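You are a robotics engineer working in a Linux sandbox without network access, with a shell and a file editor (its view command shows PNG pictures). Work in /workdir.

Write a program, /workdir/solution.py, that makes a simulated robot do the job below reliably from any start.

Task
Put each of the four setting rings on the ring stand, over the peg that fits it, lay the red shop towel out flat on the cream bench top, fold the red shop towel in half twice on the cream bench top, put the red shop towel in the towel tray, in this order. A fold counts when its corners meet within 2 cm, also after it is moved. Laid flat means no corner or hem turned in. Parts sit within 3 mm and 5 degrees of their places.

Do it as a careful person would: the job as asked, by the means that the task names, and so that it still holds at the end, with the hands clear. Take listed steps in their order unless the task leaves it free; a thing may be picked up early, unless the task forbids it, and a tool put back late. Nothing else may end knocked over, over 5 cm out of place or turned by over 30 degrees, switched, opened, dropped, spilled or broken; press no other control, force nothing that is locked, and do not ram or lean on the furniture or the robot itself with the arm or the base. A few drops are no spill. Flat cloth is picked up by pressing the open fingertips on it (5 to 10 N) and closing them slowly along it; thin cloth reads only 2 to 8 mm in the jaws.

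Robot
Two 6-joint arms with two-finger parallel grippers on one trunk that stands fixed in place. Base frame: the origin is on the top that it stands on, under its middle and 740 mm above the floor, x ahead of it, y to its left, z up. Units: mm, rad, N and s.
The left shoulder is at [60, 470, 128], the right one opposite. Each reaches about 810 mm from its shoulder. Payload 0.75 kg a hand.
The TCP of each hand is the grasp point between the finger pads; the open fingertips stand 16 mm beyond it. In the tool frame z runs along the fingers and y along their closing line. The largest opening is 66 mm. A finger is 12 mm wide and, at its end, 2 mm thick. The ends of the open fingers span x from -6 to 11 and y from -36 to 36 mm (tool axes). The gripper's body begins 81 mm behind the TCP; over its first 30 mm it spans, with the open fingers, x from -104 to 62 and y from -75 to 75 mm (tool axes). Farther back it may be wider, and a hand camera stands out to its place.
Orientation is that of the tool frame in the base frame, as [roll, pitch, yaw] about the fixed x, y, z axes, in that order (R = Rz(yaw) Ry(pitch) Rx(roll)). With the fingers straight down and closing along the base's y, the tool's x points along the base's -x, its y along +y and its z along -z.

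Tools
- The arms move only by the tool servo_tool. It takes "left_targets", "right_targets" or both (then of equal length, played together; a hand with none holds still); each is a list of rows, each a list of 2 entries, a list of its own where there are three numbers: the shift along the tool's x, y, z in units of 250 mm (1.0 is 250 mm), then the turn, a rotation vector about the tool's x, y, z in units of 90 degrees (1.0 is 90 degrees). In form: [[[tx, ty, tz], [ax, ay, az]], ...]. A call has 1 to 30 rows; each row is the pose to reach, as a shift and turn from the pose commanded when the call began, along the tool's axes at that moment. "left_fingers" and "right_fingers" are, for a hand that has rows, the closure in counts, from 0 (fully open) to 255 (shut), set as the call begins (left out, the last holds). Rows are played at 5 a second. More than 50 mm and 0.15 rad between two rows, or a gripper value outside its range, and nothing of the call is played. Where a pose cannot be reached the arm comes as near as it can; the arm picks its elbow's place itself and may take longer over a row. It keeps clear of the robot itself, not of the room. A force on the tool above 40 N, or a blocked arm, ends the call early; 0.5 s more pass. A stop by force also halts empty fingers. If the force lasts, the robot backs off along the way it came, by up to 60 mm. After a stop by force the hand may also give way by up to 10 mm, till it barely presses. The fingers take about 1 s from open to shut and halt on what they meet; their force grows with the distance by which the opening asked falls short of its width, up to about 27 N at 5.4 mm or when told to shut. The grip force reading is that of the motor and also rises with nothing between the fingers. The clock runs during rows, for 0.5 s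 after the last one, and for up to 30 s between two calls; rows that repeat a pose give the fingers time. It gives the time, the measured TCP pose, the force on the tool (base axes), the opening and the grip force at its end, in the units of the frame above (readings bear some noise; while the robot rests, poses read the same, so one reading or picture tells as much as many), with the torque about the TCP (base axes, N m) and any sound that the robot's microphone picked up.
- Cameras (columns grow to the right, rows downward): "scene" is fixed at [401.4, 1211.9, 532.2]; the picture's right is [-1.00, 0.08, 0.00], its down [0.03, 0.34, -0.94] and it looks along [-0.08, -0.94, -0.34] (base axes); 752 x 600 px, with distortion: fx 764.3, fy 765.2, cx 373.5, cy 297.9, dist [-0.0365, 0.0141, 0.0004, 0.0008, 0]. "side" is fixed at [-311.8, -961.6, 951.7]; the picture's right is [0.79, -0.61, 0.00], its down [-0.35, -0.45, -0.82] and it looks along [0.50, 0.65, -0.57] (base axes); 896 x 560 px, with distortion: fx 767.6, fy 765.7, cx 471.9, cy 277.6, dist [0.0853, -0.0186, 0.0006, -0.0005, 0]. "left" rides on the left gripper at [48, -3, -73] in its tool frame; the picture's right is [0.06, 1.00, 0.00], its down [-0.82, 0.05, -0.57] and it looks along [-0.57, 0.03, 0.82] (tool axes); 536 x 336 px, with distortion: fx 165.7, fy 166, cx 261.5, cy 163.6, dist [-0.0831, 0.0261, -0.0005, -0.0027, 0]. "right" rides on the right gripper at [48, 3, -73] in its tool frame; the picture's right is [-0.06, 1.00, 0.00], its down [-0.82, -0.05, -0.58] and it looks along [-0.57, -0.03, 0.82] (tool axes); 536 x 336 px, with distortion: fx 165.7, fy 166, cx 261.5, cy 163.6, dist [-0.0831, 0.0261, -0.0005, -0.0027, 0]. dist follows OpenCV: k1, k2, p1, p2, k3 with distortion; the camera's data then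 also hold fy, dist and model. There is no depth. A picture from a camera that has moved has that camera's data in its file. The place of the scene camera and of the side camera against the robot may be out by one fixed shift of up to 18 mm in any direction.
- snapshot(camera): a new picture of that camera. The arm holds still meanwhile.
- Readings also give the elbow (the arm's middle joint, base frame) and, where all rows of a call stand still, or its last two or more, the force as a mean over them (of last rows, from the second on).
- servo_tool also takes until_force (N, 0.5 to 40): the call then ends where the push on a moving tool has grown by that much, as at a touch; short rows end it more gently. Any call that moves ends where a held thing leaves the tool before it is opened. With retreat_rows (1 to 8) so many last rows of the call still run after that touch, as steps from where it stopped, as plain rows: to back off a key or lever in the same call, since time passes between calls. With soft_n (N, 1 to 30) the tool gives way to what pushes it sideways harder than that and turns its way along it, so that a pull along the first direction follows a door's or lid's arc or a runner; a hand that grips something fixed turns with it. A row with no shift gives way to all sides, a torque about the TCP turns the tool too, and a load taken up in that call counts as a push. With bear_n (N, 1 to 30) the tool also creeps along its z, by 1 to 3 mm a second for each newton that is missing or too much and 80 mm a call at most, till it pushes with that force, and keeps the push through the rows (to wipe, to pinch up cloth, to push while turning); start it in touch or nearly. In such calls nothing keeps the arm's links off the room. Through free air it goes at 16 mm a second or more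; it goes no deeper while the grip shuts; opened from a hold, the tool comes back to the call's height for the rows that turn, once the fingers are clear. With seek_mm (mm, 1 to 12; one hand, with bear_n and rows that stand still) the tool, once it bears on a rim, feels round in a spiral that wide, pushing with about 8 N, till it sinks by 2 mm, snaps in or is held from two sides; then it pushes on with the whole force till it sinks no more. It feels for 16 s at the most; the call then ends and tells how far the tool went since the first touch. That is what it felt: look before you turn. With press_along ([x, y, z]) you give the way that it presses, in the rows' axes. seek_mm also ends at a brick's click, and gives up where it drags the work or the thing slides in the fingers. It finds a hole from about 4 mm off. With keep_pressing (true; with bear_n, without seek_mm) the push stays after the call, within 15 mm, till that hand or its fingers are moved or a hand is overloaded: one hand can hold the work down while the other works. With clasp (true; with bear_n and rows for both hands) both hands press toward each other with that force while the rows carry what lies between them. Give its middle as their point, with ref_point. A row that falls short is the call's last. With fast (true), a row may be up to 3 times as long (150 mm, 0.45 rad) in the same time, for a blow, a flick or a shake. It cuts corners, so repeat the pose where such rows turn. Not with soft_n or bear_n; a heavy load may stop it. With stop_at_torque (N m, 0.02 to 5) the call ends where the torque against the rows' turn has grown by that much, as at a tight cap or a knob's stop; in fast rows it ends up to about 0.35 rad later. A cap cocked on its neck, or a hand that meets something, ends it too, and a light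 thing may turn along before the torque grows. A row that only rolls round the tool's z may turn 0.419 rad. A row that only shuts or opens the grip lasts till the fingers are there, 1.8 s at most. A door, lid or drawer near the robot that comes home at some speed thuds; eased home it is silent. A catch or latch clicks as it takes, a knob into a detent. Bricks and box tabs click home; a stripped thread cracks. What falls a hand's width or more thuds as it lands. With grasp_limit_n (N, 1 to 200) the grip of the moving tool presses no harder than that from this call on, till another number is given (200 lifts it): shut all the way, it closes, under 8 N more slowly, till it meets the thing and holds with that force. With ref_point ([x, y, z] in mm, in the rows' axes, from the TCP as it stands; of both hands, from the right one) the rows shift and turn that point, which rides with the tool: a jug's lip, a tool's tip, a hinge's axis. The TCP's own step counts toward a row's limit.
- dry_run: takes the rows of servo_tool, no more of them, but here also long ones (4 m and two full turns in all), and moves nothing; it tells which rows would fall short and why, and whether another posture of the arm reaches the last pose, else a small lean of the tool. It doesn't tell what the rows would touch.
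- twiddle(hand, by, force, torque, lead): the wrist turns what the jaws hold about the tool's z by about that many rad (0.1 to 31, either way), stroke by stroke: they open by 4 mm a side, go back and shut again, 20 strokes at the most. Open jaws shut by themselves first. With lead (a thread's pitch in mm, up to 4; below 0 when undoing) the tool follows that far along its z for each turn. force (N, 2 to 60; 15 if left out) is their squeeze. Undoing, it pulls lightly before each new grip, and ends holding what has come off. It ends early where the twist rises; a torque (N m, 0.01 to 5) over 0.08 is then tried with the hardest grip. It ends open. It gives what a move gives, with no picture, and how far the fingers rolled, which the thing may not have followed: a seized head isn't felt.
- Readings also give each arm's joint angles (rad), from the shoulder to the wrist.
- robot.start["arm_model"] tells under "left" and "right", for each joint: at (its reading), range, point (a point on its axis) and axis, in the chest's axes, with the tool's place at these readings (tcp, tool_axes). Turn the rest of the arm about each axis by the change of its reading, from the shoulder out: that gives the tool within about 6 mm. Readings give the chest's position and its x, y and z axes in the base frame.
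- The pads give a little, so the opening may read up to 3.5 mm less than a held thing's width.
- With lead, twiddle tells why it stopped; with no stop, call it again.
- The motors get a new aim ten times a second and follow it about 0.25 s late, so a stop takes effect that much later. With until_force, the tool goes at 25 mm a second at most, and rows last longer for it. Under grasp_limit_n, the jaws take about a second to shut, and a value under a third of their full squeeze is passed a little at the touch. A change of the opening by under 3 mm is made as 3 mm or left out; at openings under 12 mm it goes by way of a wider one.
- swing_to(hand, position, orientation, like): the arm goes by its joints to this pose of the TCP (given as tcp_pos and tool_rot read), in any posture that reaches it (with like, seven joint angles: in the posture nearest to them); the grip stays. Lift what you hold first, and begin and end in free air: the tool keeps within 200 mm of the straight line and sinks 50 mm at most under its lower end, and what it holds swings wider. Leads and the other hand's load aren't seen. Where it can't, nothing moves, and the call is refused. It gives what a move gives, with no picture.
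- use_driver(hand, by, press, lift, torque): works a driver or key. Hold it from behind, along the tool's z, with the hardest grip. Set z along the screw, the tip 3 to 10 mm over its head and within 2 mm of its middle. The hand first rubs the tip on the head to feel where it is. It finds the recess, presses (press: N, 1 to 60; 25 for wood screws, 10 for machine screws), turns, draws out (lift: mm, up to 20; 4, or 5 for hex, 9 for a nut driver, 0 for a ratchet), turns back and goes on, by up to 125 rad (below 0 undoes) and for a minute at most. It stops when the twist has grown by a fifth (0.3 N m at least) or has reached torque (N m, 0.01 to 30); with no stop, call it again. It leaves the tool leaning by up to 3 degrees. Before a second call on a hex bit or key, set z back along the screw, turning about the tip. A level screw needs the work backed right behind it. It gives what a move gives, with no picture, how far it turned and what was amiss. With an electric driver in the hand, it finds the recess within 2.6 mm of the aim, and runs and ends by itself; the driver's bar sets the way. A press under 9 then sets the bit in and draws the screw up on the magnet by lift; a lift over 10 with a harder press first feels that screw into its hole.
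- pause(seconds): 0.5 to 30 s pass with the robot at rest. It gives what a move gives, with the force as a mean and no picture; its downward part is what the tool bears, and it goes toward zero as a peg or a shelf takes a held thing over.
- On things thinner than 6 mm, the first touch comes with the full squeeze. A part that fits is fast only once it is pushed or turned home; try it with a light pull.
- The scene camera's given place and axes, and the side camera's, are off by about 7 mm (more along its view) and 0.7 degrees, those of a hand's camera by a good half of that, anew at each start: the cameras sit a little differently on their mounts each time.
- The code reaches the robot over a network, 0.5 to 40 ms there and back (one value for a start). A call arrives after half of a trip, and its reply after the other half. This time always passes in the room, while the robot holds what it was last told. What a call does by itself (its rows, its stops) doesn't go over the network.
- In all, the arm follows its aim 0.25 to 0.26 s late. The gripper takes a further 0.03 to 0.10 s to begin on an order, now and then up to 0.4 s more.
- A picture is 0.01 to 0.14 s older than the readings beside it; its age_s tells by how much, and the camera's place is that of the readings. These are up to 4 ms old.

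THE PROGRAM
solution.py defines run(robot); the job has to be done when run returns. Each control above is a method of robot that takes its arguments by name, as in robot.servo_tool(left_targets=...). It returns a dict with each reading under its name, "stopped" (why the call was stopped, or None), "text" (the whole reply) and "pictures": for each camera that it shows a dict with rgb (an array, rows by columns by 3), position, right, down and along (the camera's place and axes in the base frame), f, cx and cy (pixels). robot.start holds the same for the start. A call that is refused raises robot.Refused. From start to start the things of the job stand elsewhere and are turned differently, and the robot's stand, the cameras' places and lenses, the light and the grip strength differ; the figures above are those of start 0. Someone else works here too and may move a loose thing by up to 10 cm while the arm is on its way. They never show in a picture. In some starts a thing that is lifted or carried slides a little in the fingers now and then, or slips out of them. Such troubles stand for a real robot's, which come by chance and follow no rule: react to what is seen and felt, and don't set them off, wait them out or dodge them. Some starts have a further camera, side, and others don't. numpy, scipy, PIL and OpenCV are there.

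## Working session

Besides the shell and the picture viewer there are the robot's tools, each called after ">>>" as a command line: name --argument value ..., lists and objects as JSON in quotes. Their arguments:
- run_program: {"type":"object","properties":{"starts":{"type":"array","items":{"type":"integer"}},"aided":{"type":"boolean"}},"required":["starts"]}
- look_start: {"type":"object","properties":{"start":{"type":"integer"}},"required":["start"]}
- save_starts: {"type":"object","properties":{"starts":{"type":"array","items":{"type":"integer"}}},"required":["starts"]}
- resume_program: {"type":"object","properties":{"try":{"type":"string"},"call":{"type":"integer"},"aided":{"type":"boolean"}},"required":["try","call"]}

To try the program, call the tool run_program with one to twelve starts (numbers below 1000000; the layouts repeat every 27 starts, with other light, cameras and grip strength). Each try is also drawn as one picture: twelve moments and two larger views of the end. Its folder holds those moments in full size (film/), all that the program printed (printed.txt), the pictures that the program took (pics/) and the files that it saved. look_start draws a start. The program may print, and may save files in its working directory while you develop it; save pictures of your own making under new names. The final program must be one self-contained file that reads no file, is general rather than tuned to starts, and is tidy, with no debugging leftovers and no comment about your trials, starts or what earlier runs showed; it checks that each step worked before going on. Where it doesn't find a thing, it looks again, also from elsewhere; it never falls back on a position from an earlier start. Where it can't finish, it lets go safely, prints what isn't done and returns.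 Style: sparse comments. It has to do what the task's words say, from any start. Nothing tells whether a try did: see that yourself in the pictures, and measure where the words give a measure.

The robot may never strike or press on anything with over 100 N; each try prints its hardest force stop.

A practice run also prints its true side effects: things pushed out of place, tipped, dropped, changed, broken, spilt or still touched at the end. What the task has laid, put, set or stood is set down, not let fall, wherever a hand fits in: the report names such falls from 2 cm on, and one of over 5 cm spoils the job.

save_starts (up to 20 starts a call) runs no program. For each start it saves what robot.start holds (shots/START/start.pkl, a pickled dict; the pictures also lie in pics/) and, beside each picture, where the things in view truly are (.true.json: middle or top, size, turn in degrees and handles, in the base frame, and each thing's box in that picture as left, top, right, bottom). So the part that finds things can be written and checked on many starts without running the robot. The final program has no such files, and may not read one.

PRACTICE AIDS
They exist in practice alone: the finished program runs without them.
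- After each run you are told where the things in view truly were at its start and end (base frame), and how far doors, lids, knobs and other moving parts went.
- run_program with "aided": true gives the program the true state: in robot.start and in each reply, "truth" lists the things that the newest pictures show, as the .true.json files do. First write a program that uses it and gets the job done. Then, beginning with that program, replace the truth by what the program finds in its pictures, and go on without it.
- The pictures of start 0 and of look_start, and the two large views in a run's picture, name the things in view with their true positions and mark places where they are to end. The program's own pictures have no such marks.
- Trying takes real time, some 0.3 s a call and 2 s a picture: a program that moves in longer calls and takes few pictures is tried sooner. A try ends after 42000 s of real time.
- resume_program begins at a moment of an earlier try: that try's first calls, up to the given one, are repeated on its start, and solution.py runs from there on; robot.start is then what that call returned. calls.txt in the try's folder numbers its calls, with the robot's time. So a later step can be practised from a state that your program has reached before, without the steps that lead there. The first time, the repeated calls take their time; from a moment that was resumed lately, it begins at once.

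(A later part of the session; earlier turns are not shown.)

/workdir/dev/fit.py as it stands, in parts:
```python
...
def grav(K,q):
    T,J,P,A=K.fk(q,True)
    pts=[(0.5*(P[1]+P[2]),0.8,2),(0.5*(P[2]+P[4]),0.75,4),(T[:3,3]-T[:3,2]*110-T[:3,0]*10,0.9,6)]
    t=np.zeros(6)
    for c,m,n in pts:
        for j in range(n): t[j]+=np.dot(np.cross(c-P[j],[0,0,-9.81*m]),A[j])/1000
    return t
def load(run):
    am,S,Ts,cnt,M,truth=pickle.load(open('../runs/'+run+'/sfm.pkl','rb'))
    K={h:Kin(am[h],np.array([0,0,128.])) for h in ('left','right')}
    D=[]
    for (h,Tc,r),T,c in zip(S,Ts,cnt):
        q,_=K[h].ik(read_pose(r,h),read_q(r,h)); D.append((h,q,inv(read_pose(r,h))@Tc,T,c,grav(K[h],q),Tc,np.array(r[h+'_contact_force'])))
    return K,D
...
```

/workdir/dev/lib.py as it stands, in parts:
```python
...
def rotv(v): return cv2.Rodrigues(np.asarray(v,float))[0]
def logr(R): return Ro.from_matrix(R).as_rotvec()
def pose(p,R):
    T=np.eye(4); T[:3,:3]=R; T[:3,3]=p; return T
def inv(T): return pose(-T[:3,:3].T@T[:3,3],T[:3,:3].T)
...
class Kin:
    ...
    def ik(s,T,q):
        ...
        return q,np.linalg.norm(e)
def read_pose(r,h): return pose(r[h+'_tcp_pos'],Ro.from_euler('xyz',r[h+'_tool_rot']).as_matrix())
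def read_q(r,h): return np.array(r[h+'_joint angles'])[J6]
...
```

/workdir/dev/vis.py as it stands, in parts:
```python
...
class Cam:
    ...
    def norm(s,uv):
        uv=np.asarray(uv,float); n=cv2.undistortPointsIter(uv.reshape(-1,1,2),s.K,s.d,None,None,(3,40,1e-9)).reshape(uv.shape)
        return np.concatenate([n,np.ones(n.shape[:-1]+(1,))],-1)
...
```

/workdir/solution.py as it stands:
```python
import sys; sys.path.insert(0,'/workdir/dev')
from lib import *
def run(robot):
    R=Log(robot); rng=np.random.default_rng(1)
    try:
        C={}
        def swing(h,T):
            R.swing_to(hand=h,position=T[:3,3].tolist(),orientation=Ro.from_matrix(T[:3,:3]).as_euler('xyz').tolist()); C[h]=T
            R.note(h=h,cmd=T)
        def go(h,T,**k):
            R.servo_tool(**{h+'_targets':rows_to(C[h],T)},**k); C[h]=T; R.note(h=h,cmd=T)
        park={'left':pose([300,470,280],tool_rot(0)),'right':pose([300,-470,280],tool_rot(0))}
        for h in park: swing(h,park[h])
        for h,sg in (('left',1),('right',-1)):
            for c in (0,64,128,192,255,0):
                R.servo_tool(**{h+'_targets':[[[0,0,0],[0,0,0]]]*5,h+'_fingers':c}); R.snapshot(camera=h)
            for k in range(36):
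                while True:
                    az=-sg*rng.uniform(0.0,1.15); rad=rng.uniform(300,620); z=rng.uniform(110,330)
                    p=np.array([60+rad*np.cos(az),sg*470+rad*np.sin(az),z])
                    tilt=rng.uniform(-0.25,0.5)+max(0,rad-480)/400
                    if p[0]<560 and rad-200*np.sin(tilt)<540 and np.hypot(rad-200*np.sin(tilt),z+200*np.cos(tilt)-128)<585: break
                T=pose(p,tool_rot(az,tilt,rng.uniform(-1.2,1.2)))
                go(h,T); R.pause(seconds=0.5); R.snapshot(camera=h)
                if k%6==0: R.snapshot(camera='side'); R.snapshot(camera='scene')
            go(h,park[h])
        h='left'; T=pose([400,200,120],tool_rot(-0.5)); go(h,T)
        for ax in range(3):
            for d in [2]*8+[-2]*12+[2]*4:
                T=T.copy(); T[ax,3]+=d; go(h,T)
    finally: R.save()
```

View /tmp/m.png

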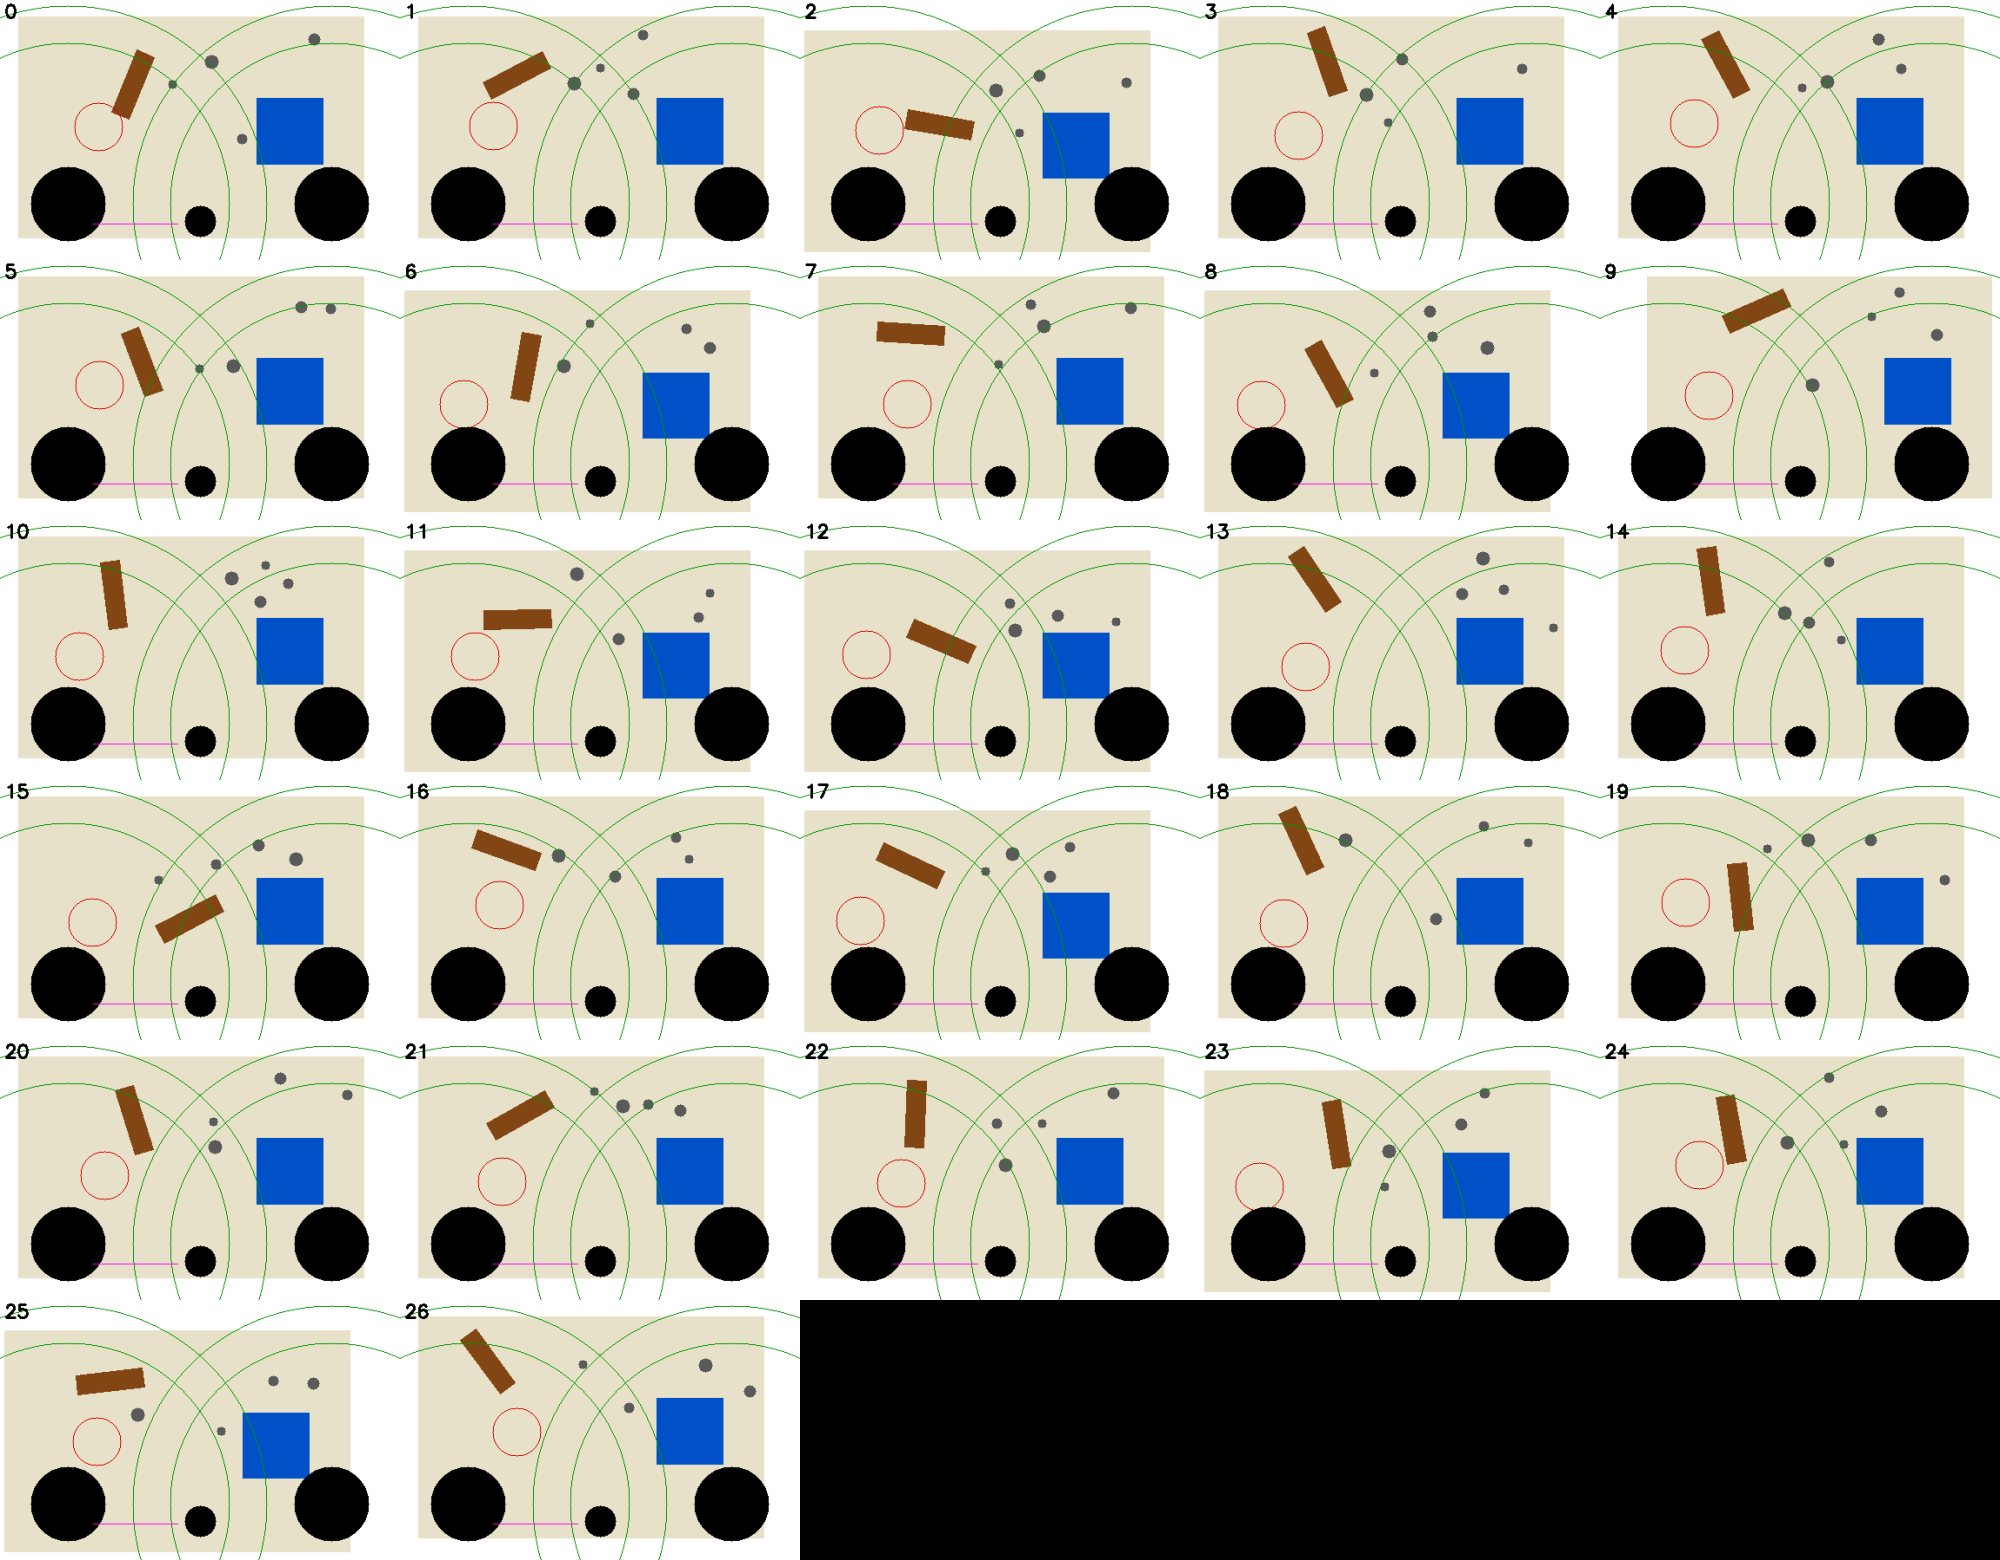

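View /tmp/m2.png

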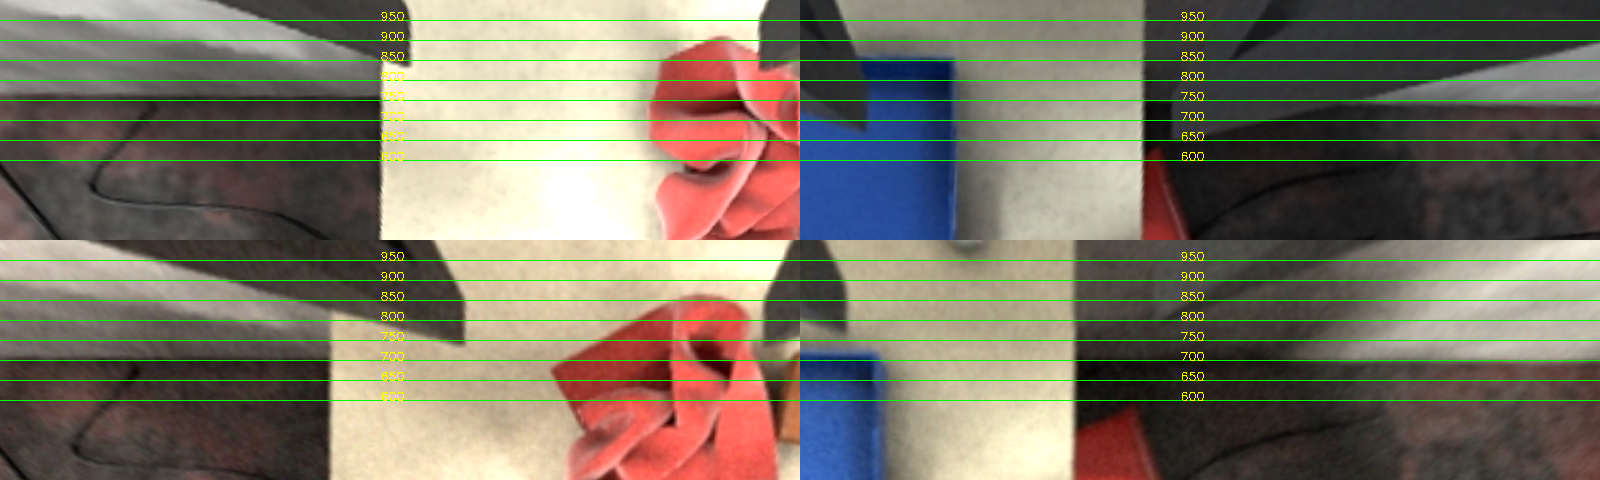

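```bash
cd /workdir/dev; cat > play2.py <<'E'
from lib import *
from fit import grav
np.set_printoptions(precision=2,suppress=True,linewidth=200)
A=[];E=[]
def ry(a): return rotv([0,a,0])
def rz(a): return rotv([0,0,a])
for run in sys.argv[1:]:
    L=pickle.load(open(run+'/log.pkl','rb')); s=L[0][2]
    K={h:Kin(s['arm_model'][h],np.array([0,0,128.])) for h in ('left','right')}
    for h in K:
        p=K[h].pt; sg=K[h].ax[0,2]; q=K[h].at
        print(h,p[1],(rz(sg*q[0])@ry(q[1])).T@(p[2]-p[1]),np.linalg.norm(p[4]-p[2]),np.linalg.norm(K[h].T0[:3,3]-p[4]))
    last=s; prev={h:K[h].at for h in K}
    for i,(n,k,r) in enumerate(L):
        if 'left_tcp_pos' in r: last=r
        if n=='note':
            h=k['h']; qc,_=K[h].ik(k['cmd'],read_q(last,h))
            if i+2<len(L) and L[i+1][0]=='pause':
                rr=L[i+1][2]; qm,_=K[h].ik(read_pose(rr,h),read_q(rr,h))
                q=read_q(rr,h); sg=K[h].ax[0,2]
                R=rz(sg*q[0])@ry(q[1]+q[2])@rz(sg*q[3])@ry(q[4])@rz(sg*q[5]); w=rz(sg*q[0])@(ry(q[1])@[60,0,300]+ry(q[1]+q[2])@[0,0,300])
                T=read_pose(rr,h); E.append(np.r_[K[h].pt[1]+w+200*R[:,2]-T[:3,3],1e3*logr(R.T@T[:3,:3])])
                el=rz(sg*q[0])@ry(q[1])@[60,0,300]
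                Tb=pose(k['cmd'][:3,3]+(Cp[h][:3,3]-k['cmd'][:3,3])*0.1,k['cmd'][:3,:3]@rotv(0.1*logr(k['cmd'][:3,:3].T@Cp[h][:3,:3])))
                A.append(np.r_[qm-qc,(qc-K[h].ik(Tb,qc)[0])*10,np.hypot(*w[:2]),np.hypot(*(w-el)[:2]),grav(K[h],qm),h=='left'])
                if len(E)%72==1: print(inv(T)@__import__('vis').Cam(L[i+2][2]['pictures'][h]).T)
            Cp=globals().setdefault('Cp',{}); Cp[h]=k['cmd']
A=np.array(A);E=np.array(E); print('fk err',E.mean(0),E.std(0))
for j in (0,1,2,4,5):
  for left in (0,1):
    for s in (1,-1):
        m=(A[:,6+j]*s>0.1)&(A[:,-1]==left); X=np.c_[np.ones(m.sum()),A[m,12 if j<2 else 13]-(400 if j<2 else 280)]; y=A[m,j]*1e3
        c=np.linalg.lstsq(X,y,rcond=None)[0]; print(j,left,s,m.sum(),c*[1,100],(y-X@c).std().round(1))
E
python3 play2.py ../runs/004_start*
```

```text
left [ 60. 470. 128.] [ 59.55   0.01 300.  ] 299.99909999864997 199.71534743228924
right [  60. -470.  128.] [ 59.57   0.   300.07] 300.0260155386529 199.64841597167757
[[  0.06  -0.82  -0.58  48.53]
 [  1.     0.05   0.03  -1.61]
 [ -0.    -0.58   0.82 -72.97]
 [  0.     0.     0.     1.  ]]
left [ 60. 470. 128.] [ 59.55  -0.03 299.98] 300.0140830027818 199.8172414983252
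right [  60. -470.  128.] [ 59.57  -0.01 300.04] 299.94551171837855 199.7166743163925
[[  0.06  -0.82  -0.57  48.21]
 [  1.     0.05   0.04  -1.63]
 [ -0.    -0.57   0.82 -72.8 ]
 [  0.     0.     0.     1.  ]]
left [ 60. 470. 128.] [ 59.55  -0.05 300.03] 300.0045666319098 199.8156400285023
right [  60. -470.  128.] [ 59.56   0.04 300.  ] 300.0604105842688 199.82927713425775
[[  0.06  -0.82  -0.57  48.31]
 [  1.     0.05   0.03  -1.52]
 [  0.    -0.58   0.82 -72.8 ]
 [  0.     0.     0.     1.  ]]
left [ 60. 470. 128.] [ 59.55  -0.   300.01] 300.0056832795005 199.7152723253783
right [  60. -470.  128.] [ 59.53   0.03 300.01] 299.98034935642033 199.74646429912096
[[  0.06  -0.82  -0.57  48.36]
 [  1.     0.05   0.03  -1.68]
 [  0.    -0.57   0.82 -73.07]
 [  0.     0.     0.     1.  ]]
fk err [ 0.34 -0.03 -0.35 -0.02 -0.8   0.09] [0.25 0.36 0.35 0.98 1.06 1.21]
0 0 1 56 [-2.13 -0.03] 2.9
0 0 -1 60 [2.88 0.09] 3.1
0 1 1 60 [-2.7   2.45] 3.3
0 1 -1 52 [2.51 0.04] 4.6
1 0 1 80 [4.42 0.8 ] 6.1
1 0 -1 32 [36.53  8.39] 4.7
1 1 1 88 [2.05 3.05] 5.3
1 1 -1 36 [35.56  9.22] 4.3
2 0 1 36 [-1.34  3.18] 5.7
2 0 -1 80 [15.62 -0.95] 9.0
2 1 1 32 [-3.97 18.92] 6.2
2 1 -1 88 [15.54 -4.96] 9.2
4 0 1 76 [-4.9   1.66] 5.5
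4 0 -1 48 [ 5.41 -3.1 ] 4.6
4 1 1 56 [-3.98  4.32] 5.8
4 1 -1 52 [ 3.34 11.9 ] 5.1
5 0 1 64 [-2.77  3.61] 4.1
5 0 -1 76 [ 4.71 -8.54] 3.6
5 1 1 64 [-4.56  8.29] 4.4
5 1 -1 64 [ 3.76 -8.2 ] 5.3
```

```bash
mkdir -p /workdir/src; cd /workdir/src; cat > a_core.py <<'E'
"""Rings onto their pegs, then spread, fold and stow the shop towel."""
import itertools

import cv2
import numpy as np
from scipy.optimize import least_squares
from scipy.spatial.transform import Rotation

cv2.setNumThreads(1)

HANDS = ("left", "right")
JOINTS = [0, 1, 3, 4, 5, 6]
UP = np.array([0.0, 0.0, 1.0])
OPEN = 66.0
TIP = 16.0


class Trouble(Exception):
    """A step did not work out."""


# ---------------------------------------------------------------- geometry

def rot(v):
    return cv2.Rodrigues(np.asarray(v, float))[0]


def rot_y(a):
    c, s = np.cos(a), np.sin(a)
    return np.array([[c, 0, s], [0, 1, 0], [-s, 0, c]])


def rot_z(a):
    c, s = np.cos(a), np.sin(a)
    return np.array([[c, -s, 0], [s, c, 0], [0, 0, 1]])


def turn_of(R):
    return Rotation.from_matrix(R).as_rotvec()


def pose(p, R):
    T = np.eye(4)
    T[:3, :3], T[:3, 3] = R, p
    return T


def invert(T):
    return pose(-T[:3, :3].T @ T[:3, 3], T[:3, :3].T)


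def carry(T, points):
    return np.asarray(points, float) @ T[:3, :3].T + T[:3, 3]


def shifted(T, d):
    return pose(T[:3, 3] + d, T[:3, :3])


def blend(A, B, t):
    R = A[:3, :3] @ rot(t * turn_of(A[:3, :3].T @ B[:3, :3]))
    return pose(A[:3, 3] + t * (B[:3, 3] - A[:3, 3]), R)


def gap(A, B):
    """Distance and angle between two poses."""
    c = (np.sum(A[:3, :3] * B[:3, :3]) - 1) / 2
    return norm(A[:3, 3] - B[:3, 3]), np.arccos(np.clip(c, -1, 1))


def norm(v):
    return np.linalg.norm(v, axis=-1)


def unit(v):
    v = np.asarray(v, float)
    return v / np.maximum(norm(v), 1e-9)[..., None]


def way(a):
    return np.stack([np.cos(a), np.sin(a)], -1)


def bearing(v):
    return np.arctan2(v[..., 1], v[..., 0])


def wrap(a):
    return (a + np.pi) % (2 * np.pi) - np.pi


def at(xy, z):
    xy = np.asarray(xy, float)[..., :2]
    return np.concatenate([xy, np.broadcast_to(z, xy.shape[:-1])[..., None]], -1)


def attitude(heading, lean=0.0, toward=None):
    """Fingers down, camera facing `heading`, fingers leaning by `lean` to `toward`."""
    toward = heading if toward is None else toward
    return rot_z(toward) @ rot_y(-lean) @ rot_z(heading - toward) @ np.diag([-1.0, 1.0, -1.0])


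# ---------------------------------------------------------------- arms

class Arm:
    """Kinematics of one arm, its calibration and what it was last told."""

    def __init__(self, name, start):
        model = start["arm_model"][name]
        points = np.array(model["point"])[JOINTS]
        q = np.array(model["at"])[JOINTS]
        self.name = name
        self.limits = np.array(model["range"])[JOINTS]
        self.sign = np.sign(model["axis"][0][2])
        self.shoulder = points[1] + start["chest position"]
        self.upper = (rot_z(self.sign * q[0]) @ rot_y(q[1])).T @ (points[2] - points[1]) * [1, 0, 1]
        self.fore = norm(points[4] - points[2])
        self.hand = norm(np.array(model["tcp"]) - points[4])
        self.offset = np.zeros(6)
        self.mount_given = None
        self.mount_error = np.eye(4)
        self.read(start)
        self.forget_command()

    def read(self, reply):
        R = Rotation.from_euler("xyz", reply[self.name + "_tool_rot"]).as_matrix()
        self.reading = pose(reply[self.name + "_tcp_pos"], R)
        self.q = self.joints(self.reading)
        self.force = np.array(reply.get(self.name + "_mean force", reply[self.name + "_contact_force"]))
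        self.width = reply[self.name + "_gripper_width"]

    def forget_command(self):
        self.command = self.q - (self.play(self.q, 1) + self.play(self.q, -1)) / 2
        self.in_step = False

    def tool(self, q):
        base = rot_z(self.sign * q[0])
        elbow = base @ rot_y(q[1] + q[2])
        R = elbow @ rot_z(self.sign * q[3]) @ rot_y(q[4]) @ rot_z(self.sign * q[5])
        p = self.shoulder + base @ rot_y(q[1]) @ self.upper + elbow[:, 2] * self.fore + R[:, 2] * self.hand
        return pose(p, R)

    def joints(self, T):
        w = T[:3, 3] - self.hand * T[:3, 2] - self.shoulder
        a, b, d = norm(self.upper), self.fore, norm(w)
        crank = np.arctan2(self.upper[0], self.upper[2])
        bend = np.arccos(np.clip((d * d - a * a - b * b) / (2 * a * b), -1, 1))
        slope = np.arctan2(np.hypot(w[0], w[1]), w[2]) - np.arctan2(b * np.sin(bend), a + b * np.cos(bend))
        swing = np.arctan2(w[1], w[0])
        R = (rot_z(swing) @ rot_y(slope + bend)).T @ T[:3, :3]
        roll, pitch = np.arctan2(R[1, 2], R[0, 2]), np.arccos(np.clip(R[2, 2], -1, 1))
        spin = np.arctan2(R[2, 1], -R[2, 0])
        return np.array([self.sign * swing, slope - crank, bend + crank, self.sign * roll, pitch, self.sign * spin])

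    def reaches(self, T, stretch=586.0):
        if not 170 < norm(T[:3, 3] - self.hand * T[:3, 2] - self.shoulder) < stretch:
            return False
        q = self.joints(T)
        inside = np.all(q > self.limits[:, 0] + 0.1) and np.all(q < self.limits[:, 1] - [0.1, 0.05, 0.1, 0.1, 0.1, 0.15])
        return bool(inside and q[4] > 0.3 and abs(q[3]) < 1.9)

    def play(self, q, direction):
        """How far each joint stays off its command after moving that way."""
        out = norm((rot_y(q[1]) @ self.upper + rot_y(q[1] + q[2])[:, 2] * self.fore)[:1])
        rising = np.array([-3.0, 2.0, -1.0, -3.0, -4.0, -4.0])
        falling = np.array([3.0, 0.085 * out, 16.0, 3.0, 4.0, 4.0])
        return np.where(np.asarray(direction) > 0, rising, falling) / 1000

    @property
    def true(self):
        return self.tool(self.q + self.offset)

    @property
    def mount(self):
        return self.mount_given @ self.mount_error

    def outward(self, p):
        return bearing(np.asarray(p, float)[:2] - self.shoulder[:2])

    def span(self, p):
        return norm(np.asarray(p, float)[..., :2] - self.shoulder[:2])


class Rig:
    """Moves and pictures, all in calibrated poses."""

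    def __init__(self, robot):
        self.robot = robot
        self.arms = {h: Arm(h, robot.start) for h in HANDS}
        self.stopped = None
        for h, arm in self.arms.items():
            arm.mount_given = invert(arm.reading) @ View(robot.start["pictures"][h]).T

    def call(self, tool, **arguments):
        reply = getattr(self.robot, tool)(**arguments)
        for arm in self.arms.values():
            arm.read(reply)
        self.stopped = reply["stopped"]
        return reply

    def pause(self, seconds=0.5):
        self.call("pause", seconds=seconds)

    def look(self, hand):
        view = View(self.robot.snapshot(camera=hand)["pictures"][hand])
        view.arm = arm = self.arms[hand]
        view.q = arm.joints(view.T @ invert(arm.mount_given))
        view.width = arm.width
        view.place()
        dbg_view(view)  #DBG
        return view

    def send(self, paths, widths=None, **options):
        """Play joint commands as rows; False if the robot ended the call early."""
        rows = max(len(p) for p in paths.values())
        paths = {h: list(p) + [p[-1]] * (rows - len(p)) for h, p in paths.items()}
        for first in range(0, rows, 30):
            arguments = dict(options)
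            for h, path in paths.items():
                arm = self.arms[h]
                back = invert(arm.tool(arm.command))
                steps = [back @ arm.tool(q) for q in path[first:first + 30]]
                arguments[h + "_targets"] = [
                    [(D[:3, 3] / 250).tolist(), (turn_of(D[:3, :3]) / (np.pi / 2)).tolist()] for D in steps]
                if widths and h in widths:
                    arguments[h + "_fingers"] = int(round(255 * (1 - np.clip(widths[h] / OPEN, 0, 1))))
            self.call("servo_tool", **arguments)
            for h, path in paths.items():
                self.arms[h].command = path[first:first + 30][-1]
            if self.stopped:
                dbg('STOPPED', self.stopped)  #DBG
                for h in paths:
                    self.arms[h].forget_command()
                return False
        return True

    def follow(self, paths, rest=1, **options):
        """Follow true joint paths, leading each joint by its play."""
        commands = {}
        for h, path in paths.items():
            arm = self.arms[h]
            last, lag, commands[h] = arm.q, arm.q - arm.command, []
            for q in path:
                q = q - arm.offset
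                step = q - last
                room = np.minimum(4 * np.abs(step), 0.02)
                lag = lag + np.clip(arm.play(q, step) - lag, -room, room)
                commands[h].append(q - lag)
                last = q
            commands[h] += commands[h][-1:] * rest
        return self.send(self.within_row_limits(commands), **options)

    def within_row_limits(self, commands):
        rows = max(len(p) for p in commands.values())
        paths = {h: [self.arms[h].command] + p + p[-1:] * (rows - len(p)) for h, p in commands.items()}
        out = {h: [] for h in paths}
        for k in range(rows):
            gaps = [gap(self.arms[h].tool(p[k]), self.arms[h].tool(p[k + 1])) for h, p in paths.items()]
            n = int(max(max(d / 47, a / 0.14) for d, a in gaps)) + 1
            for h, p in paths.items():
                out[h] += [p[k] + (p[k + 1] - p[k]) * (i + 1) / n for i in range(n)]
        return out

    def move(self, goals, step=30.0, **options):
        """Straight moves through one pose or a list of poses a hand, the hands in time."""
        goals = {h: [self.arms[h].true] + (g if isinstance(g, list) else [g]) for h, g in goals.items()}
        paths = {h: [] for h in goals}
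        for k in range(len(next(iter(goals.values()))) - 1):
            gaps = [gap(g[k], g[k + 1]) for g in goals.values()]
            n = int(max(max(d / step, a / 0.11) for d, a in gaps)) + 1
            for h, g in goals.items():
                paths[h] += [self.arms[h].joints(blend(g[k], g[k + 1], (i + 1) / n)) for i in range(n)]
        return self.follow(paths, **options)

    def travel(self, goals, floor=0.0, step=42.0, **options):
        """Go by the joints, rising to `floor` first and coming down from it last."""
        routes = {}
        for h, goal in goals.items():
            arm = self.arms[h]
            routes[h] = [arm.true, self.raised(arm, arm.true, floor), self.raised(arm, goal, floor), goal]
        if not all(self.arms[h].in_step for h in goals):
            self.move({h: r[1] for h, r in routes.items()})
            for h in goals:
                if not self.arms[h].in_step:
                    self.get_in_step(h)
                routes[h][0] = routes[h][1] = self.arms[h].true
        paths = {h: [] for h in goals}
        for k in range(3):
            ends = {h: [self.arms[h].joints(T) for T in r[k:k + 2]] for h, r in routes.items()}
            size = max(max(gap(r[k], r[k + 1])[0] / step, np.abs(ends[h][1] - ends[h][0]).max() / 0.125)
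                       for h, r in routes.items())
            n = int(np.ceil(size - 0.05))
            for h, (a, b) in ends.items():
                for i in range(n):
                    t = (i + 1) / n
                    on_line = self.arms[h].joints(blend(routes[h][k], routes[h][k + 1], t))
                    paths[h].append(a + (b - a) * t if k == 1 else on_line)
        if not next(iter(paths.values())):
            paths = {h: [self.arms[h].joints(goal)] for h, goal in goals.items()}
        return self.follow(paths, **options)

    @staticmethod
    def raised(arm, T, z):
        """The pose lifted to height z, drawn toward the shoulder as far as reach demands."""
        if T[2, 3] >= z:
            return T
        T = pose(at(T[:3, 3], z), T[:3, :3])
        for _ in range(40):
            if norm(T[:3, 3] - arm.hand * T[:3, 2] - arm.shoulder) < 590:
                break
            T = shifted(T, -5 * at(way(arm.outward(T[:3, 3])), 0))
        return T

    def get_in_step(self, hand):
        """Rows count from the commanded pose, which only an absolute move makes known."""
        arm = self.arms[hand]
        T = arm.tool(arm.command)
        try:
            self.call("swing_to", hand=hand, position=T[:3, 3].tolist(),
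                      orientation=Rotation.from_matrix(T[:3, :3]).as_euler("xyz").tolist(),
                      like=np.insert(arm.command, 2, 0.0).tolist())
            arm.in_step = not self.stopped
        except self.robot.Refused as e:
            dbg('swing refused', e)  #DBG
            pass

    def settle(self, goals, within=0.6, tries=6):
        """Creep up on poses in free air, joint by joint, despite their play."""
        for _ in range(tries):
            commands = {}
            for h, goal in goals.items():
                arm = self.arms[h]
                d, a = gap(arm.true, goal)
                if d < within and a < 0.012 * max(1.0, within):
                    continue
                miss = arm.joints(goal) - arm.offset - arm.q
                lag, edge = arm.q - arm.command, arm.play(arm.q, miss)
                lead = np.where(miss > 0, np.minimum(lag, edge + 0.002), np.maximum(lag, edge - 0.002))
                lever = np.array([450, 450, 380, 200, 200, 60])
                q = np.where(np.abs(miss) * lever > 0.3 * within, arm.q + miss - lead, arm.command)
                commands[h] = [(arm.command + q) / 2, q, q]
            if not commands:
                return True
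            if not self.send(self.within_row_limits(commands)):
                return False
        return all(gap(self.arms[h].true, goal)[0] < 2 * within for h, goal in goals.items())

    def grip(self, widths, rows=5, **options):
        return self.send({h: [self.arms[h].command] * rows for h in widths}, widths, **options)


# ---------------------------------------------------------------- pictures

class View:
    """One picture with its camera."""

    def __init__(self, picture):
        self.rgb = np.ascontiguousarray(picture["rgb"])
        self.K = np.array([[picture["f"], 0, picture["cx"]],
                           [0, picture.get("fy", picture["f"]), picture["cy"]], [0, 0, 1.0]])
        self.dist = np.array(picture.get("dist", np.zeros(5)), float)
        u, _, v = np.linalg.svd(np.array([picture["right"], picture["down"], picture["along"]], float).T)
        self.T = pose(picture["position"], u @ v)
        self.arm = self.q = self.width = self.tool = self.bench = None

    def place(self):
        self.tool = self.arm.tool(self.q + self.arm.offset)
        self.T = self.tool @ self.arm.mount

    @property
    def eye(self):
        return self.T[:3, 3]

    def project(self, points):
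        c = (np.asarray(points, np.float32) - self.eye.astype(np.float32)) @ self.T[:3, :3].astype(np.float32)
        z = np.maximum(c[..., 2], 1e-3)
        x, y = c[..., 0] / z, c[..., 1] / z
        lost = (x * x + y * y > 6) | (z < 1)
        x, y = np.where(lost, 0, x), np.where(lost, 0, y)
        r = x * x + y * y
        k1, k2, p1, p2, k3 = self.dist.tolist()
        g = 1 + r * (k1 + r * (k2 + r * k3))
        u = (x * g + 2 * p1 * x * y + p2 * (r + 2 * x * x)) * float(self.K[0, 0]) + float(self.K[0, 2])
        v = (y * g + p1 * (r + 2 * y * y) + 2 * p2 * x * y) * float(self.K[1, 1]) + float(self.K[1, 2])
        return np.stack([np.where(lost, -999, u), np.where(lost, -999, v)], -1)

    def rays(self, pixels):
        pixels = np.asarray(pixels, float)
        n = cv2.undistortPointsIter(pixels.reshape(-1, 1, 2), self.K, self.dist, None, None, (3, 20, 1e-6))
        return at(n.reshape(pixels.shape), 1.0) @ self.T[:3, :3].T

    def hit(self, pixels, z=0.0):
        d = self.rays(pixels)
        return self.eye + d * ((z - self.eye[2]) / np.minimum(d[..., 2], -1e-3))[..., None]

    def sample(self, image, points, outside=0):
        uv = self.project(points)
        flat = uv if uv.ndim == 3 else uv.reshape(1, -1, 2)
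        out = cv2.remap(image, flat, None, cv2.INTER_LINEAR, borderValue=(outside,) * 4)
        return out.reshape(uv.shape[:-1] + image.shape[2:])

    def grain(self, points):
        """Size on the bench of one pixel, in mm."""
        depth = np.abs((points - self.eye) @ self.T[:3, 2])
        return depth / self.K[0, 0] * np.sqrt(depth / self.eye[2])

    def tones(self, blur=0.7):
        """Log brightness, redness and blueness against the bench's own colour."""
        log = np.log(cv2.GaussianBlur(self.rgb.astype(np.float32), (0, 0), blur) + 6)
        tone = np.stack([log.mean(2), log[..., 0] - log[..., 1], log[..., 2] - log[..., 1]], -1)
        if self.bench is None:
            t = tone[::4, ::4].reshape(-1, 3)
            h, w = tone.shape[:2]
            p = self.hit(np.stack(np.meshgrid(np.arange(0, w, 4), np.arange(0, h, 4)), -1).reshape(-1, 2))
            pale = (np.abs(t[:, 1]) < 0.25) & (np.abs(t[:, 2] + 0.15) < 0.35) & (t[:, 0] > np.log(60))
            near = pale & (p[:, 0] > 0) & (p[:, 0] < 660) & (np.abs(p[:, 1]) < 530)
            chosen = t[near] if near.sum() > 100 else t[pale] if pale.any() else t
            self.bench = np.median(chosen, 0)
        return tone - self.bench


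class Grid:
    """A regular raster over the bench; rows run along x and columns along y."""

    def __init__(self, low, high, cell):
        self.low, self.cell = np.array(low, float), cell
        axes = [np.arange(a, b, cell, dtype=np.float32) for a, b in zip(low, high)]
        self.xy = np.stack(np.meshgrid(*axes, indexing="ij"), -1)
        self.shape = self.xy.shape[:2]

    def points(self, z=0.0):
        return at(self.xy, z).astype(np.float32)

    def place(self, index):
        return self.low + np.asarray(index, float) * self.cell

    def value(self, image, xy, outside=0):
        index = ((np.asarray(xy)[..., 1::-1] - self.low[::-1]) / self.cell).astype(np.float32)
        flat = index if index.ndim == 3 else index.reshape(1, -1, 2)
        out = cv2.remap(np.asarray(image, np.float32), flat, None, cv2.INTER_LINEAR, borderValue=(outside,) * 4)
        return out.reshape(index.shape[:-1] + image.shape[2:])

    def polygon(self, corners):
        mask = np.zeros(self.shape, np.uint8)
        index = (np.asarray(corners)[:, 1::-1] - self.low[::-1]) / self.cell
        return cv2.fillPoly(mask, [np.round(index * 16).astype(np.int32)], 1, shift=4) > 0


def blur(image, sigma):
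    return cv2.GaussianBlur(np.asarray(image, np.float32), (0, 0), sigma)


def grow(mask, radius):
    """Dilate, or erode for a negative radius."""
    disc = cv2.getStructuringElement(cv2.MORPH_ELLIPSE, (2 * abs(radius) + 1,) * 2)
    return (cv2.dilate if radius > 0 else cv2.erode)(mask.astype(np.uint8), disc) > 0


def largest(mask):
    n, labels, stats, _ = cv2.connectedComponentsWithStats(mask.astype(np.uint8))
    return labels == 1 + np.argmax(stats[1:, cv2.CC_STAT_AREA]) if n > 1 else mask


E
cat > b_calib.py <<'E'
# ---------------------------------------------------------------- self-calibration

# TCP (y as for the left arm), heading, lean and the way of the lean
SURVEY = [((330, 500, 270), 0.0, 0.0, 0.0), ((490, 440, 250), -0.1, 0.2, -0.1),
          ((470, 200, 260), 0.0, 0.25, -0.5), ((400, 60, 220), 0.2, 0.35, -0.9),
          ((300, 40, 240), -1.0, 0.2, -1.0), ((260, 150, 320), -1.1, -0.2, -1.1),
          ((230, 120, 170), -2.3, 0.0, 0.0), ((330, 130, 150), -0.6, 0.35, -2.0),
          ((340, 200, 190), 1.0, 0.2, 0.8), ((250, 260, 280), 0.0, -0.1, 0.0)]


def speckle(view, grid):
    """The bench's fine pattern as seen from above, and where it is seen."""
    tone = view.tones(1.2)
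    light = tone[..., 0]
    slope = np.hypot(cv2.Sobel(light, cv2.CV_32F, 1, 0), cv2.Sobel(light, cv2.CV_32F, 0, 1)) / 8
    bare = (norm(tone[..., 1:]) < 0.09) & (light > -0.75) & (slope < 0.022) & (view.rgb.max(2) < 252)
    points = grid.points()
    layers = np.dstack([blur(np.log(view.rgb.mean(2) + 5), 0.6), grow(bare, -2)]).astype(np.float32)
    top = view.sample(layers, points)
    seen = ((top[..., 1] > 0.99) & (view.grain(points) < 4)).astype(np.float32)

    def mean(image, sigma):
        return blur(image * seen, sigma) / (blur(seen, sigma) + 1e-6)

    band = (mean(top[..., 0], 1.0) - mean(top[..., 0], 3.5)) * seen
    return np.clip(band / (np.sqrt(mean(band * band, 7)) + 1e-3), -2.5, 2.5), seen


def match_speckle(first, second, search, half=16, stride=18):
    """Raster indices of patches of one top view and of their matches in another."""
    (a, seen_a), (b, seen_b) = first, second
    shared = cv2.blur(seen_a * seen_b, (2 * half + 1,) * 2)
    r = half + search
    found = []
    for i, j in np.argwhere(shared[r:-r:stride, r:-r:stride] > 0.65) * stride + r:
        patch = a[i - half:i + half + 1, j - half:j + half + 1]
        score = cv2.matchTemplate(b[i - r:i + r + 1, j - r:j + r + 1], patch, cv2.TM_CCORR) / patch.size
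        _, best, _, (x, y) = cv2.minMaxLoc(score)
        if best < 0.3 or not (0 < x < 2 * search and 0 < y < 2 * search):
            continue
        dy, dx = [0.5 * (p - n) / (p - 2 * best + n - 1e-9)
                  for p, n in (score[[y - 1, y + 1], x], score[y, [x - 1, x + 1]])]
        score[max(0, y - 3):y + 4, max(0, x - 3):x + 4] = 0
        if score.max() < 0.8 * best:
            found.append([[i, j], [i + y + dy - search, j + x + dx - search]])
    return np.array(found).reshape(-1, 2, 2)


def calibrate(arms, views):
    """Fit joint offsets and camera mounts so that all views agree on the bench's pattern."""
    grid = Grid((0, -680), (740, 680), 2.0)
    spread = np.tile([0.04] * 6 + [6.0] * 3 + [0.005] * 3, 2)

    def adopt(x):
        for arm, p in zip(arms.values(), (x * spread).reshape(2, 12)):
            arm.offset, arm.mount_error = p[:6], pose(p[6:9], rot(p[9:]))
        for view in views:
            view.place()

    def misfit(x):
        adopt(x)
        T = np.array([view.T for view in views])
        A, B = T[pairs[:, 0]], T[pairs[:, 1]]
        d = np.einsum("nij,nj->ni", A[:, :3, :3], rays[:, 0])
        p = A[:, :3, 3] - d * (A[:, 2, 3] / d[:, 2])[:, None]
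        c = np.einsum("nji,nj->ni", B[:, :3, :3], p - B[:, :3, 3])
        return (c[:, :2] / c[:, 2:] - rays[:, 1, :2]) * views[0].K[0, 0]

    x = np.zeros(24)
    adopt(x)
    for search, scales in ((28, (12, 5, 2)), (14, (4, 1.5)), (4, (1.0, 0.6))):
        tops = [speckle(view, grid) for view in views]
        pairs, rays = [], []
        for i, j in itertools.combinations(range(len(views)), 2):
            for ends in at(grid.place(match_speckle(tops[i], tops[j], search)), 0):
                c = np.array([carry(invert(views[k].T), p) for k, p in zip((i, j), ends)])
                pairs.append((i, j))
                rays.append(c / c[:, 2:])
        if len(pairs) < 40:
            return False
        pairs, rays = np.array(pairs), np.array(rays)
        for scale in scales:
            for _ in range(2):
                weight = 1 / np.hypot(scale, norm(misfit(x)))[:, None]
                x = least_squares(lambda p: np.r_[(misfit(p) * weight).ravel(), 2 * p], x, max_nfev=3).x
        error = norm(misfit(x))
        dbg('calib', search, len(error), 'median', np.median(error), 'good', np.mean(error < 1.2))  #DBG
    across = np.array([views[i].arm is not views[j].arm for i, j in pairs])
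    dbg('across', np.sum(across & (error < 1.2)), (x * spread).reshape(2, 12) * ([1000] * 6 + [1] * 3 + [1000] * 3))  #DBG
    return np.sum(error < 1.2) > 200 and np.sum(across & (error < 1.2)) > 25


def rest_pose(arm):
    return pose(arm.shoulder * [1, 1, 0] + [260, 0, 280], attitude(0.0))


def survey(rig, rise=0.0):
    """Pictures of the whole bench from both hands, one arm at a time."""
    views = []
    rig.travel({h: rest_pose(arm) for h, arm in rig.arms.items()}, floor=200)
    for hand, arm in rig.arms.items():
        side = np.sign(arm.shoulder[1])
        mounts, taken = [], []
        for (x, y, z), heading, lean, toward in SURVEY:
            goal = pose([x, side * y, z + rise], attitude(side * heading, lean, side * toward))
            rig.travel({hand: goal}, rest=0)
            rig.pause()
            taken.append(rig.look(hand))
            mounts.append(invert(arm.reading) @ arm.tool(taken[-1].q))
        rig.travel({hand: rest_pose(arm)}, rest=0)
        # the mount as given, freed from the readings' noise
        drift = pose(np.median([T[:3, 3] for T in mounts], 0), rot(np.median([turn_of(T[:3, :3]) for T in mounts], 0)))
        arm.mount_given = drift @ arm.mount_given
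        for view in taken:
            view.q = arm.joints(arm.tool(view.q) @ invert(drift))
            view.place()
        views += taken
    return views


E
cat > ../dev/dbg.py <<'E'
import sys, os, pickle, time, cv2, numpy as np
np.set_printoptions(precision=2,suppress=True,linewidth=220)
STATE={'robot':None,'n':0,'truth':None,'t':0,'views':0}
def _f(a):
    if isinstance(a,(float,np.floating)): return '%.2f'%a
    return str(a)
def dbg(*a): print('[%d %.0fs]'%(STATE['n'],STATE['t']),*[_f(x) for x in a],flush=True)
def truth(name=None):
    T=STATE.setdefault('things',{})
    return T if name is None else T.get(name)
def _note(r):
    if 'time' in r: STATE['t']=r['time']
    for t in r.get('truth') or []:
        STATE.setdefault('things',{})[t['name']+('_top' if 'top' in t else '')]=t
class Spy:
    def __init__(s,robot): s.r=robot; s.start=robot.start; s.Refused=robot.Refused; _note(robot.start); STATE['robot']=s
    def __getattr__(s,n):
        def f(**k):
            r=getattr(s.r,n)(**k); STATE['n']+=1; _note(r); STATE['last']=r; return r
        return f
def dbg_view(v):
    v.call=STATE['n']; v.truth=dict(truth())
    d=dict(call=v.call,hand=v.arm.name,q=v.q,T=v.T,tool=v.tool,K=v.K,dist=v.dist,width=v.width,truth=v.truth,t=STATE['t'])
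    with open('views.pkl','ab') as f: pickle.dump(d,f)
def save(name,obj): pickle.dump(obj,open(name+'.pkl','wb'))
def show(name,img):
    img=np.asarray(img)
    if img.dtype!=np.uint8: img=np.clip(img*255,0,255).astype(np.uint8)
    cv2.imwrite('%04d_%s.png'%(STATE['n'],name),img[...,::-1] if img.ndim==3 else img)
def snap(*cams):
    for c in cams: STATE['robot'].snapshot(camera=c)
E
cat > ../dev/build.py <<'E'
import sys,glob,re
final='--final' in sys.argv
extra=[a for a in sys.argv[1:] if not a.startswith('--')]
src=''.join(open(f).read() for f in sorted(glob.glob('/workdir/src/[a-y]_*.py')))
if final:
    src=''.join(l for l in src.splitlines(True) if '#DBG' not in l)
    src=src.rstrip()+'\n'
else:
    src=src.replace('import itertools\n',"import sys; sys.path.insert(0,'/workdir/dev')\nfrom dbg import *\nimport itertools\n",1)
    open('/workdir/dev/sol.py','w').write(src)
    for e in extra: src+='\n'+open(e).read()
open('/workdir/solution.py','w').write(src)
E
cd /workdir; cat > dev/x_cal.py <<'E'
def run(robot):
    robot=Spy(robot); rig=Rig(robot)
    views=survey(rig); t=time.process_time()
    print(calibrate(rig.arms,views), time.process_time()-t)
    save('calib',dict(start={k:v for k,v in robot.start.items() if k!='pictures'},arms={h:dict(a.__dict__) for h,a in rig.arms.items()},q=[(v.call,v.arm.name,v.q) for v in views],n=STATE['n']))
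    T=truth()
    def close(h,p,z,lean,spin):
        a=rig.arms[h]; o=a.outward(p); lean=max(lean,(a.span(p)-540)/230); R=attitude(o+spin,lean,o)
        g=pose(at(p,8)-R[:,2]*z,R)
        if not a.reaches(g): dbg('no reach'); return
        rig.travel({h:g},floor=140); e=gap(a.true,g)[0]; n=STATE['n']; ok=rig.settle({h:g}); dbg('settle',e,ok,STATE['n']-n,gap(a.true,g)[0]); rig.look(h)
    for n in ('tiny','small','middle','large'):
        p=np.array(T[n+' setting ring']['centre']); h='left' if p[1]>0 else 'right'
        close(h,p,70,0,0); rig.travel({h:rest_pose(rig.arms[h])},floor=140)
    p=np.array(T['ring stand']['centre'])
    close('left',p,140,0,0); close('left',p,120,0,1.0); close('left',p,120,0,-1.0)
E
python3 dev/build.py dev/x_cal.py; rm runs/004*/pics/*
```

```text
(no output)
```

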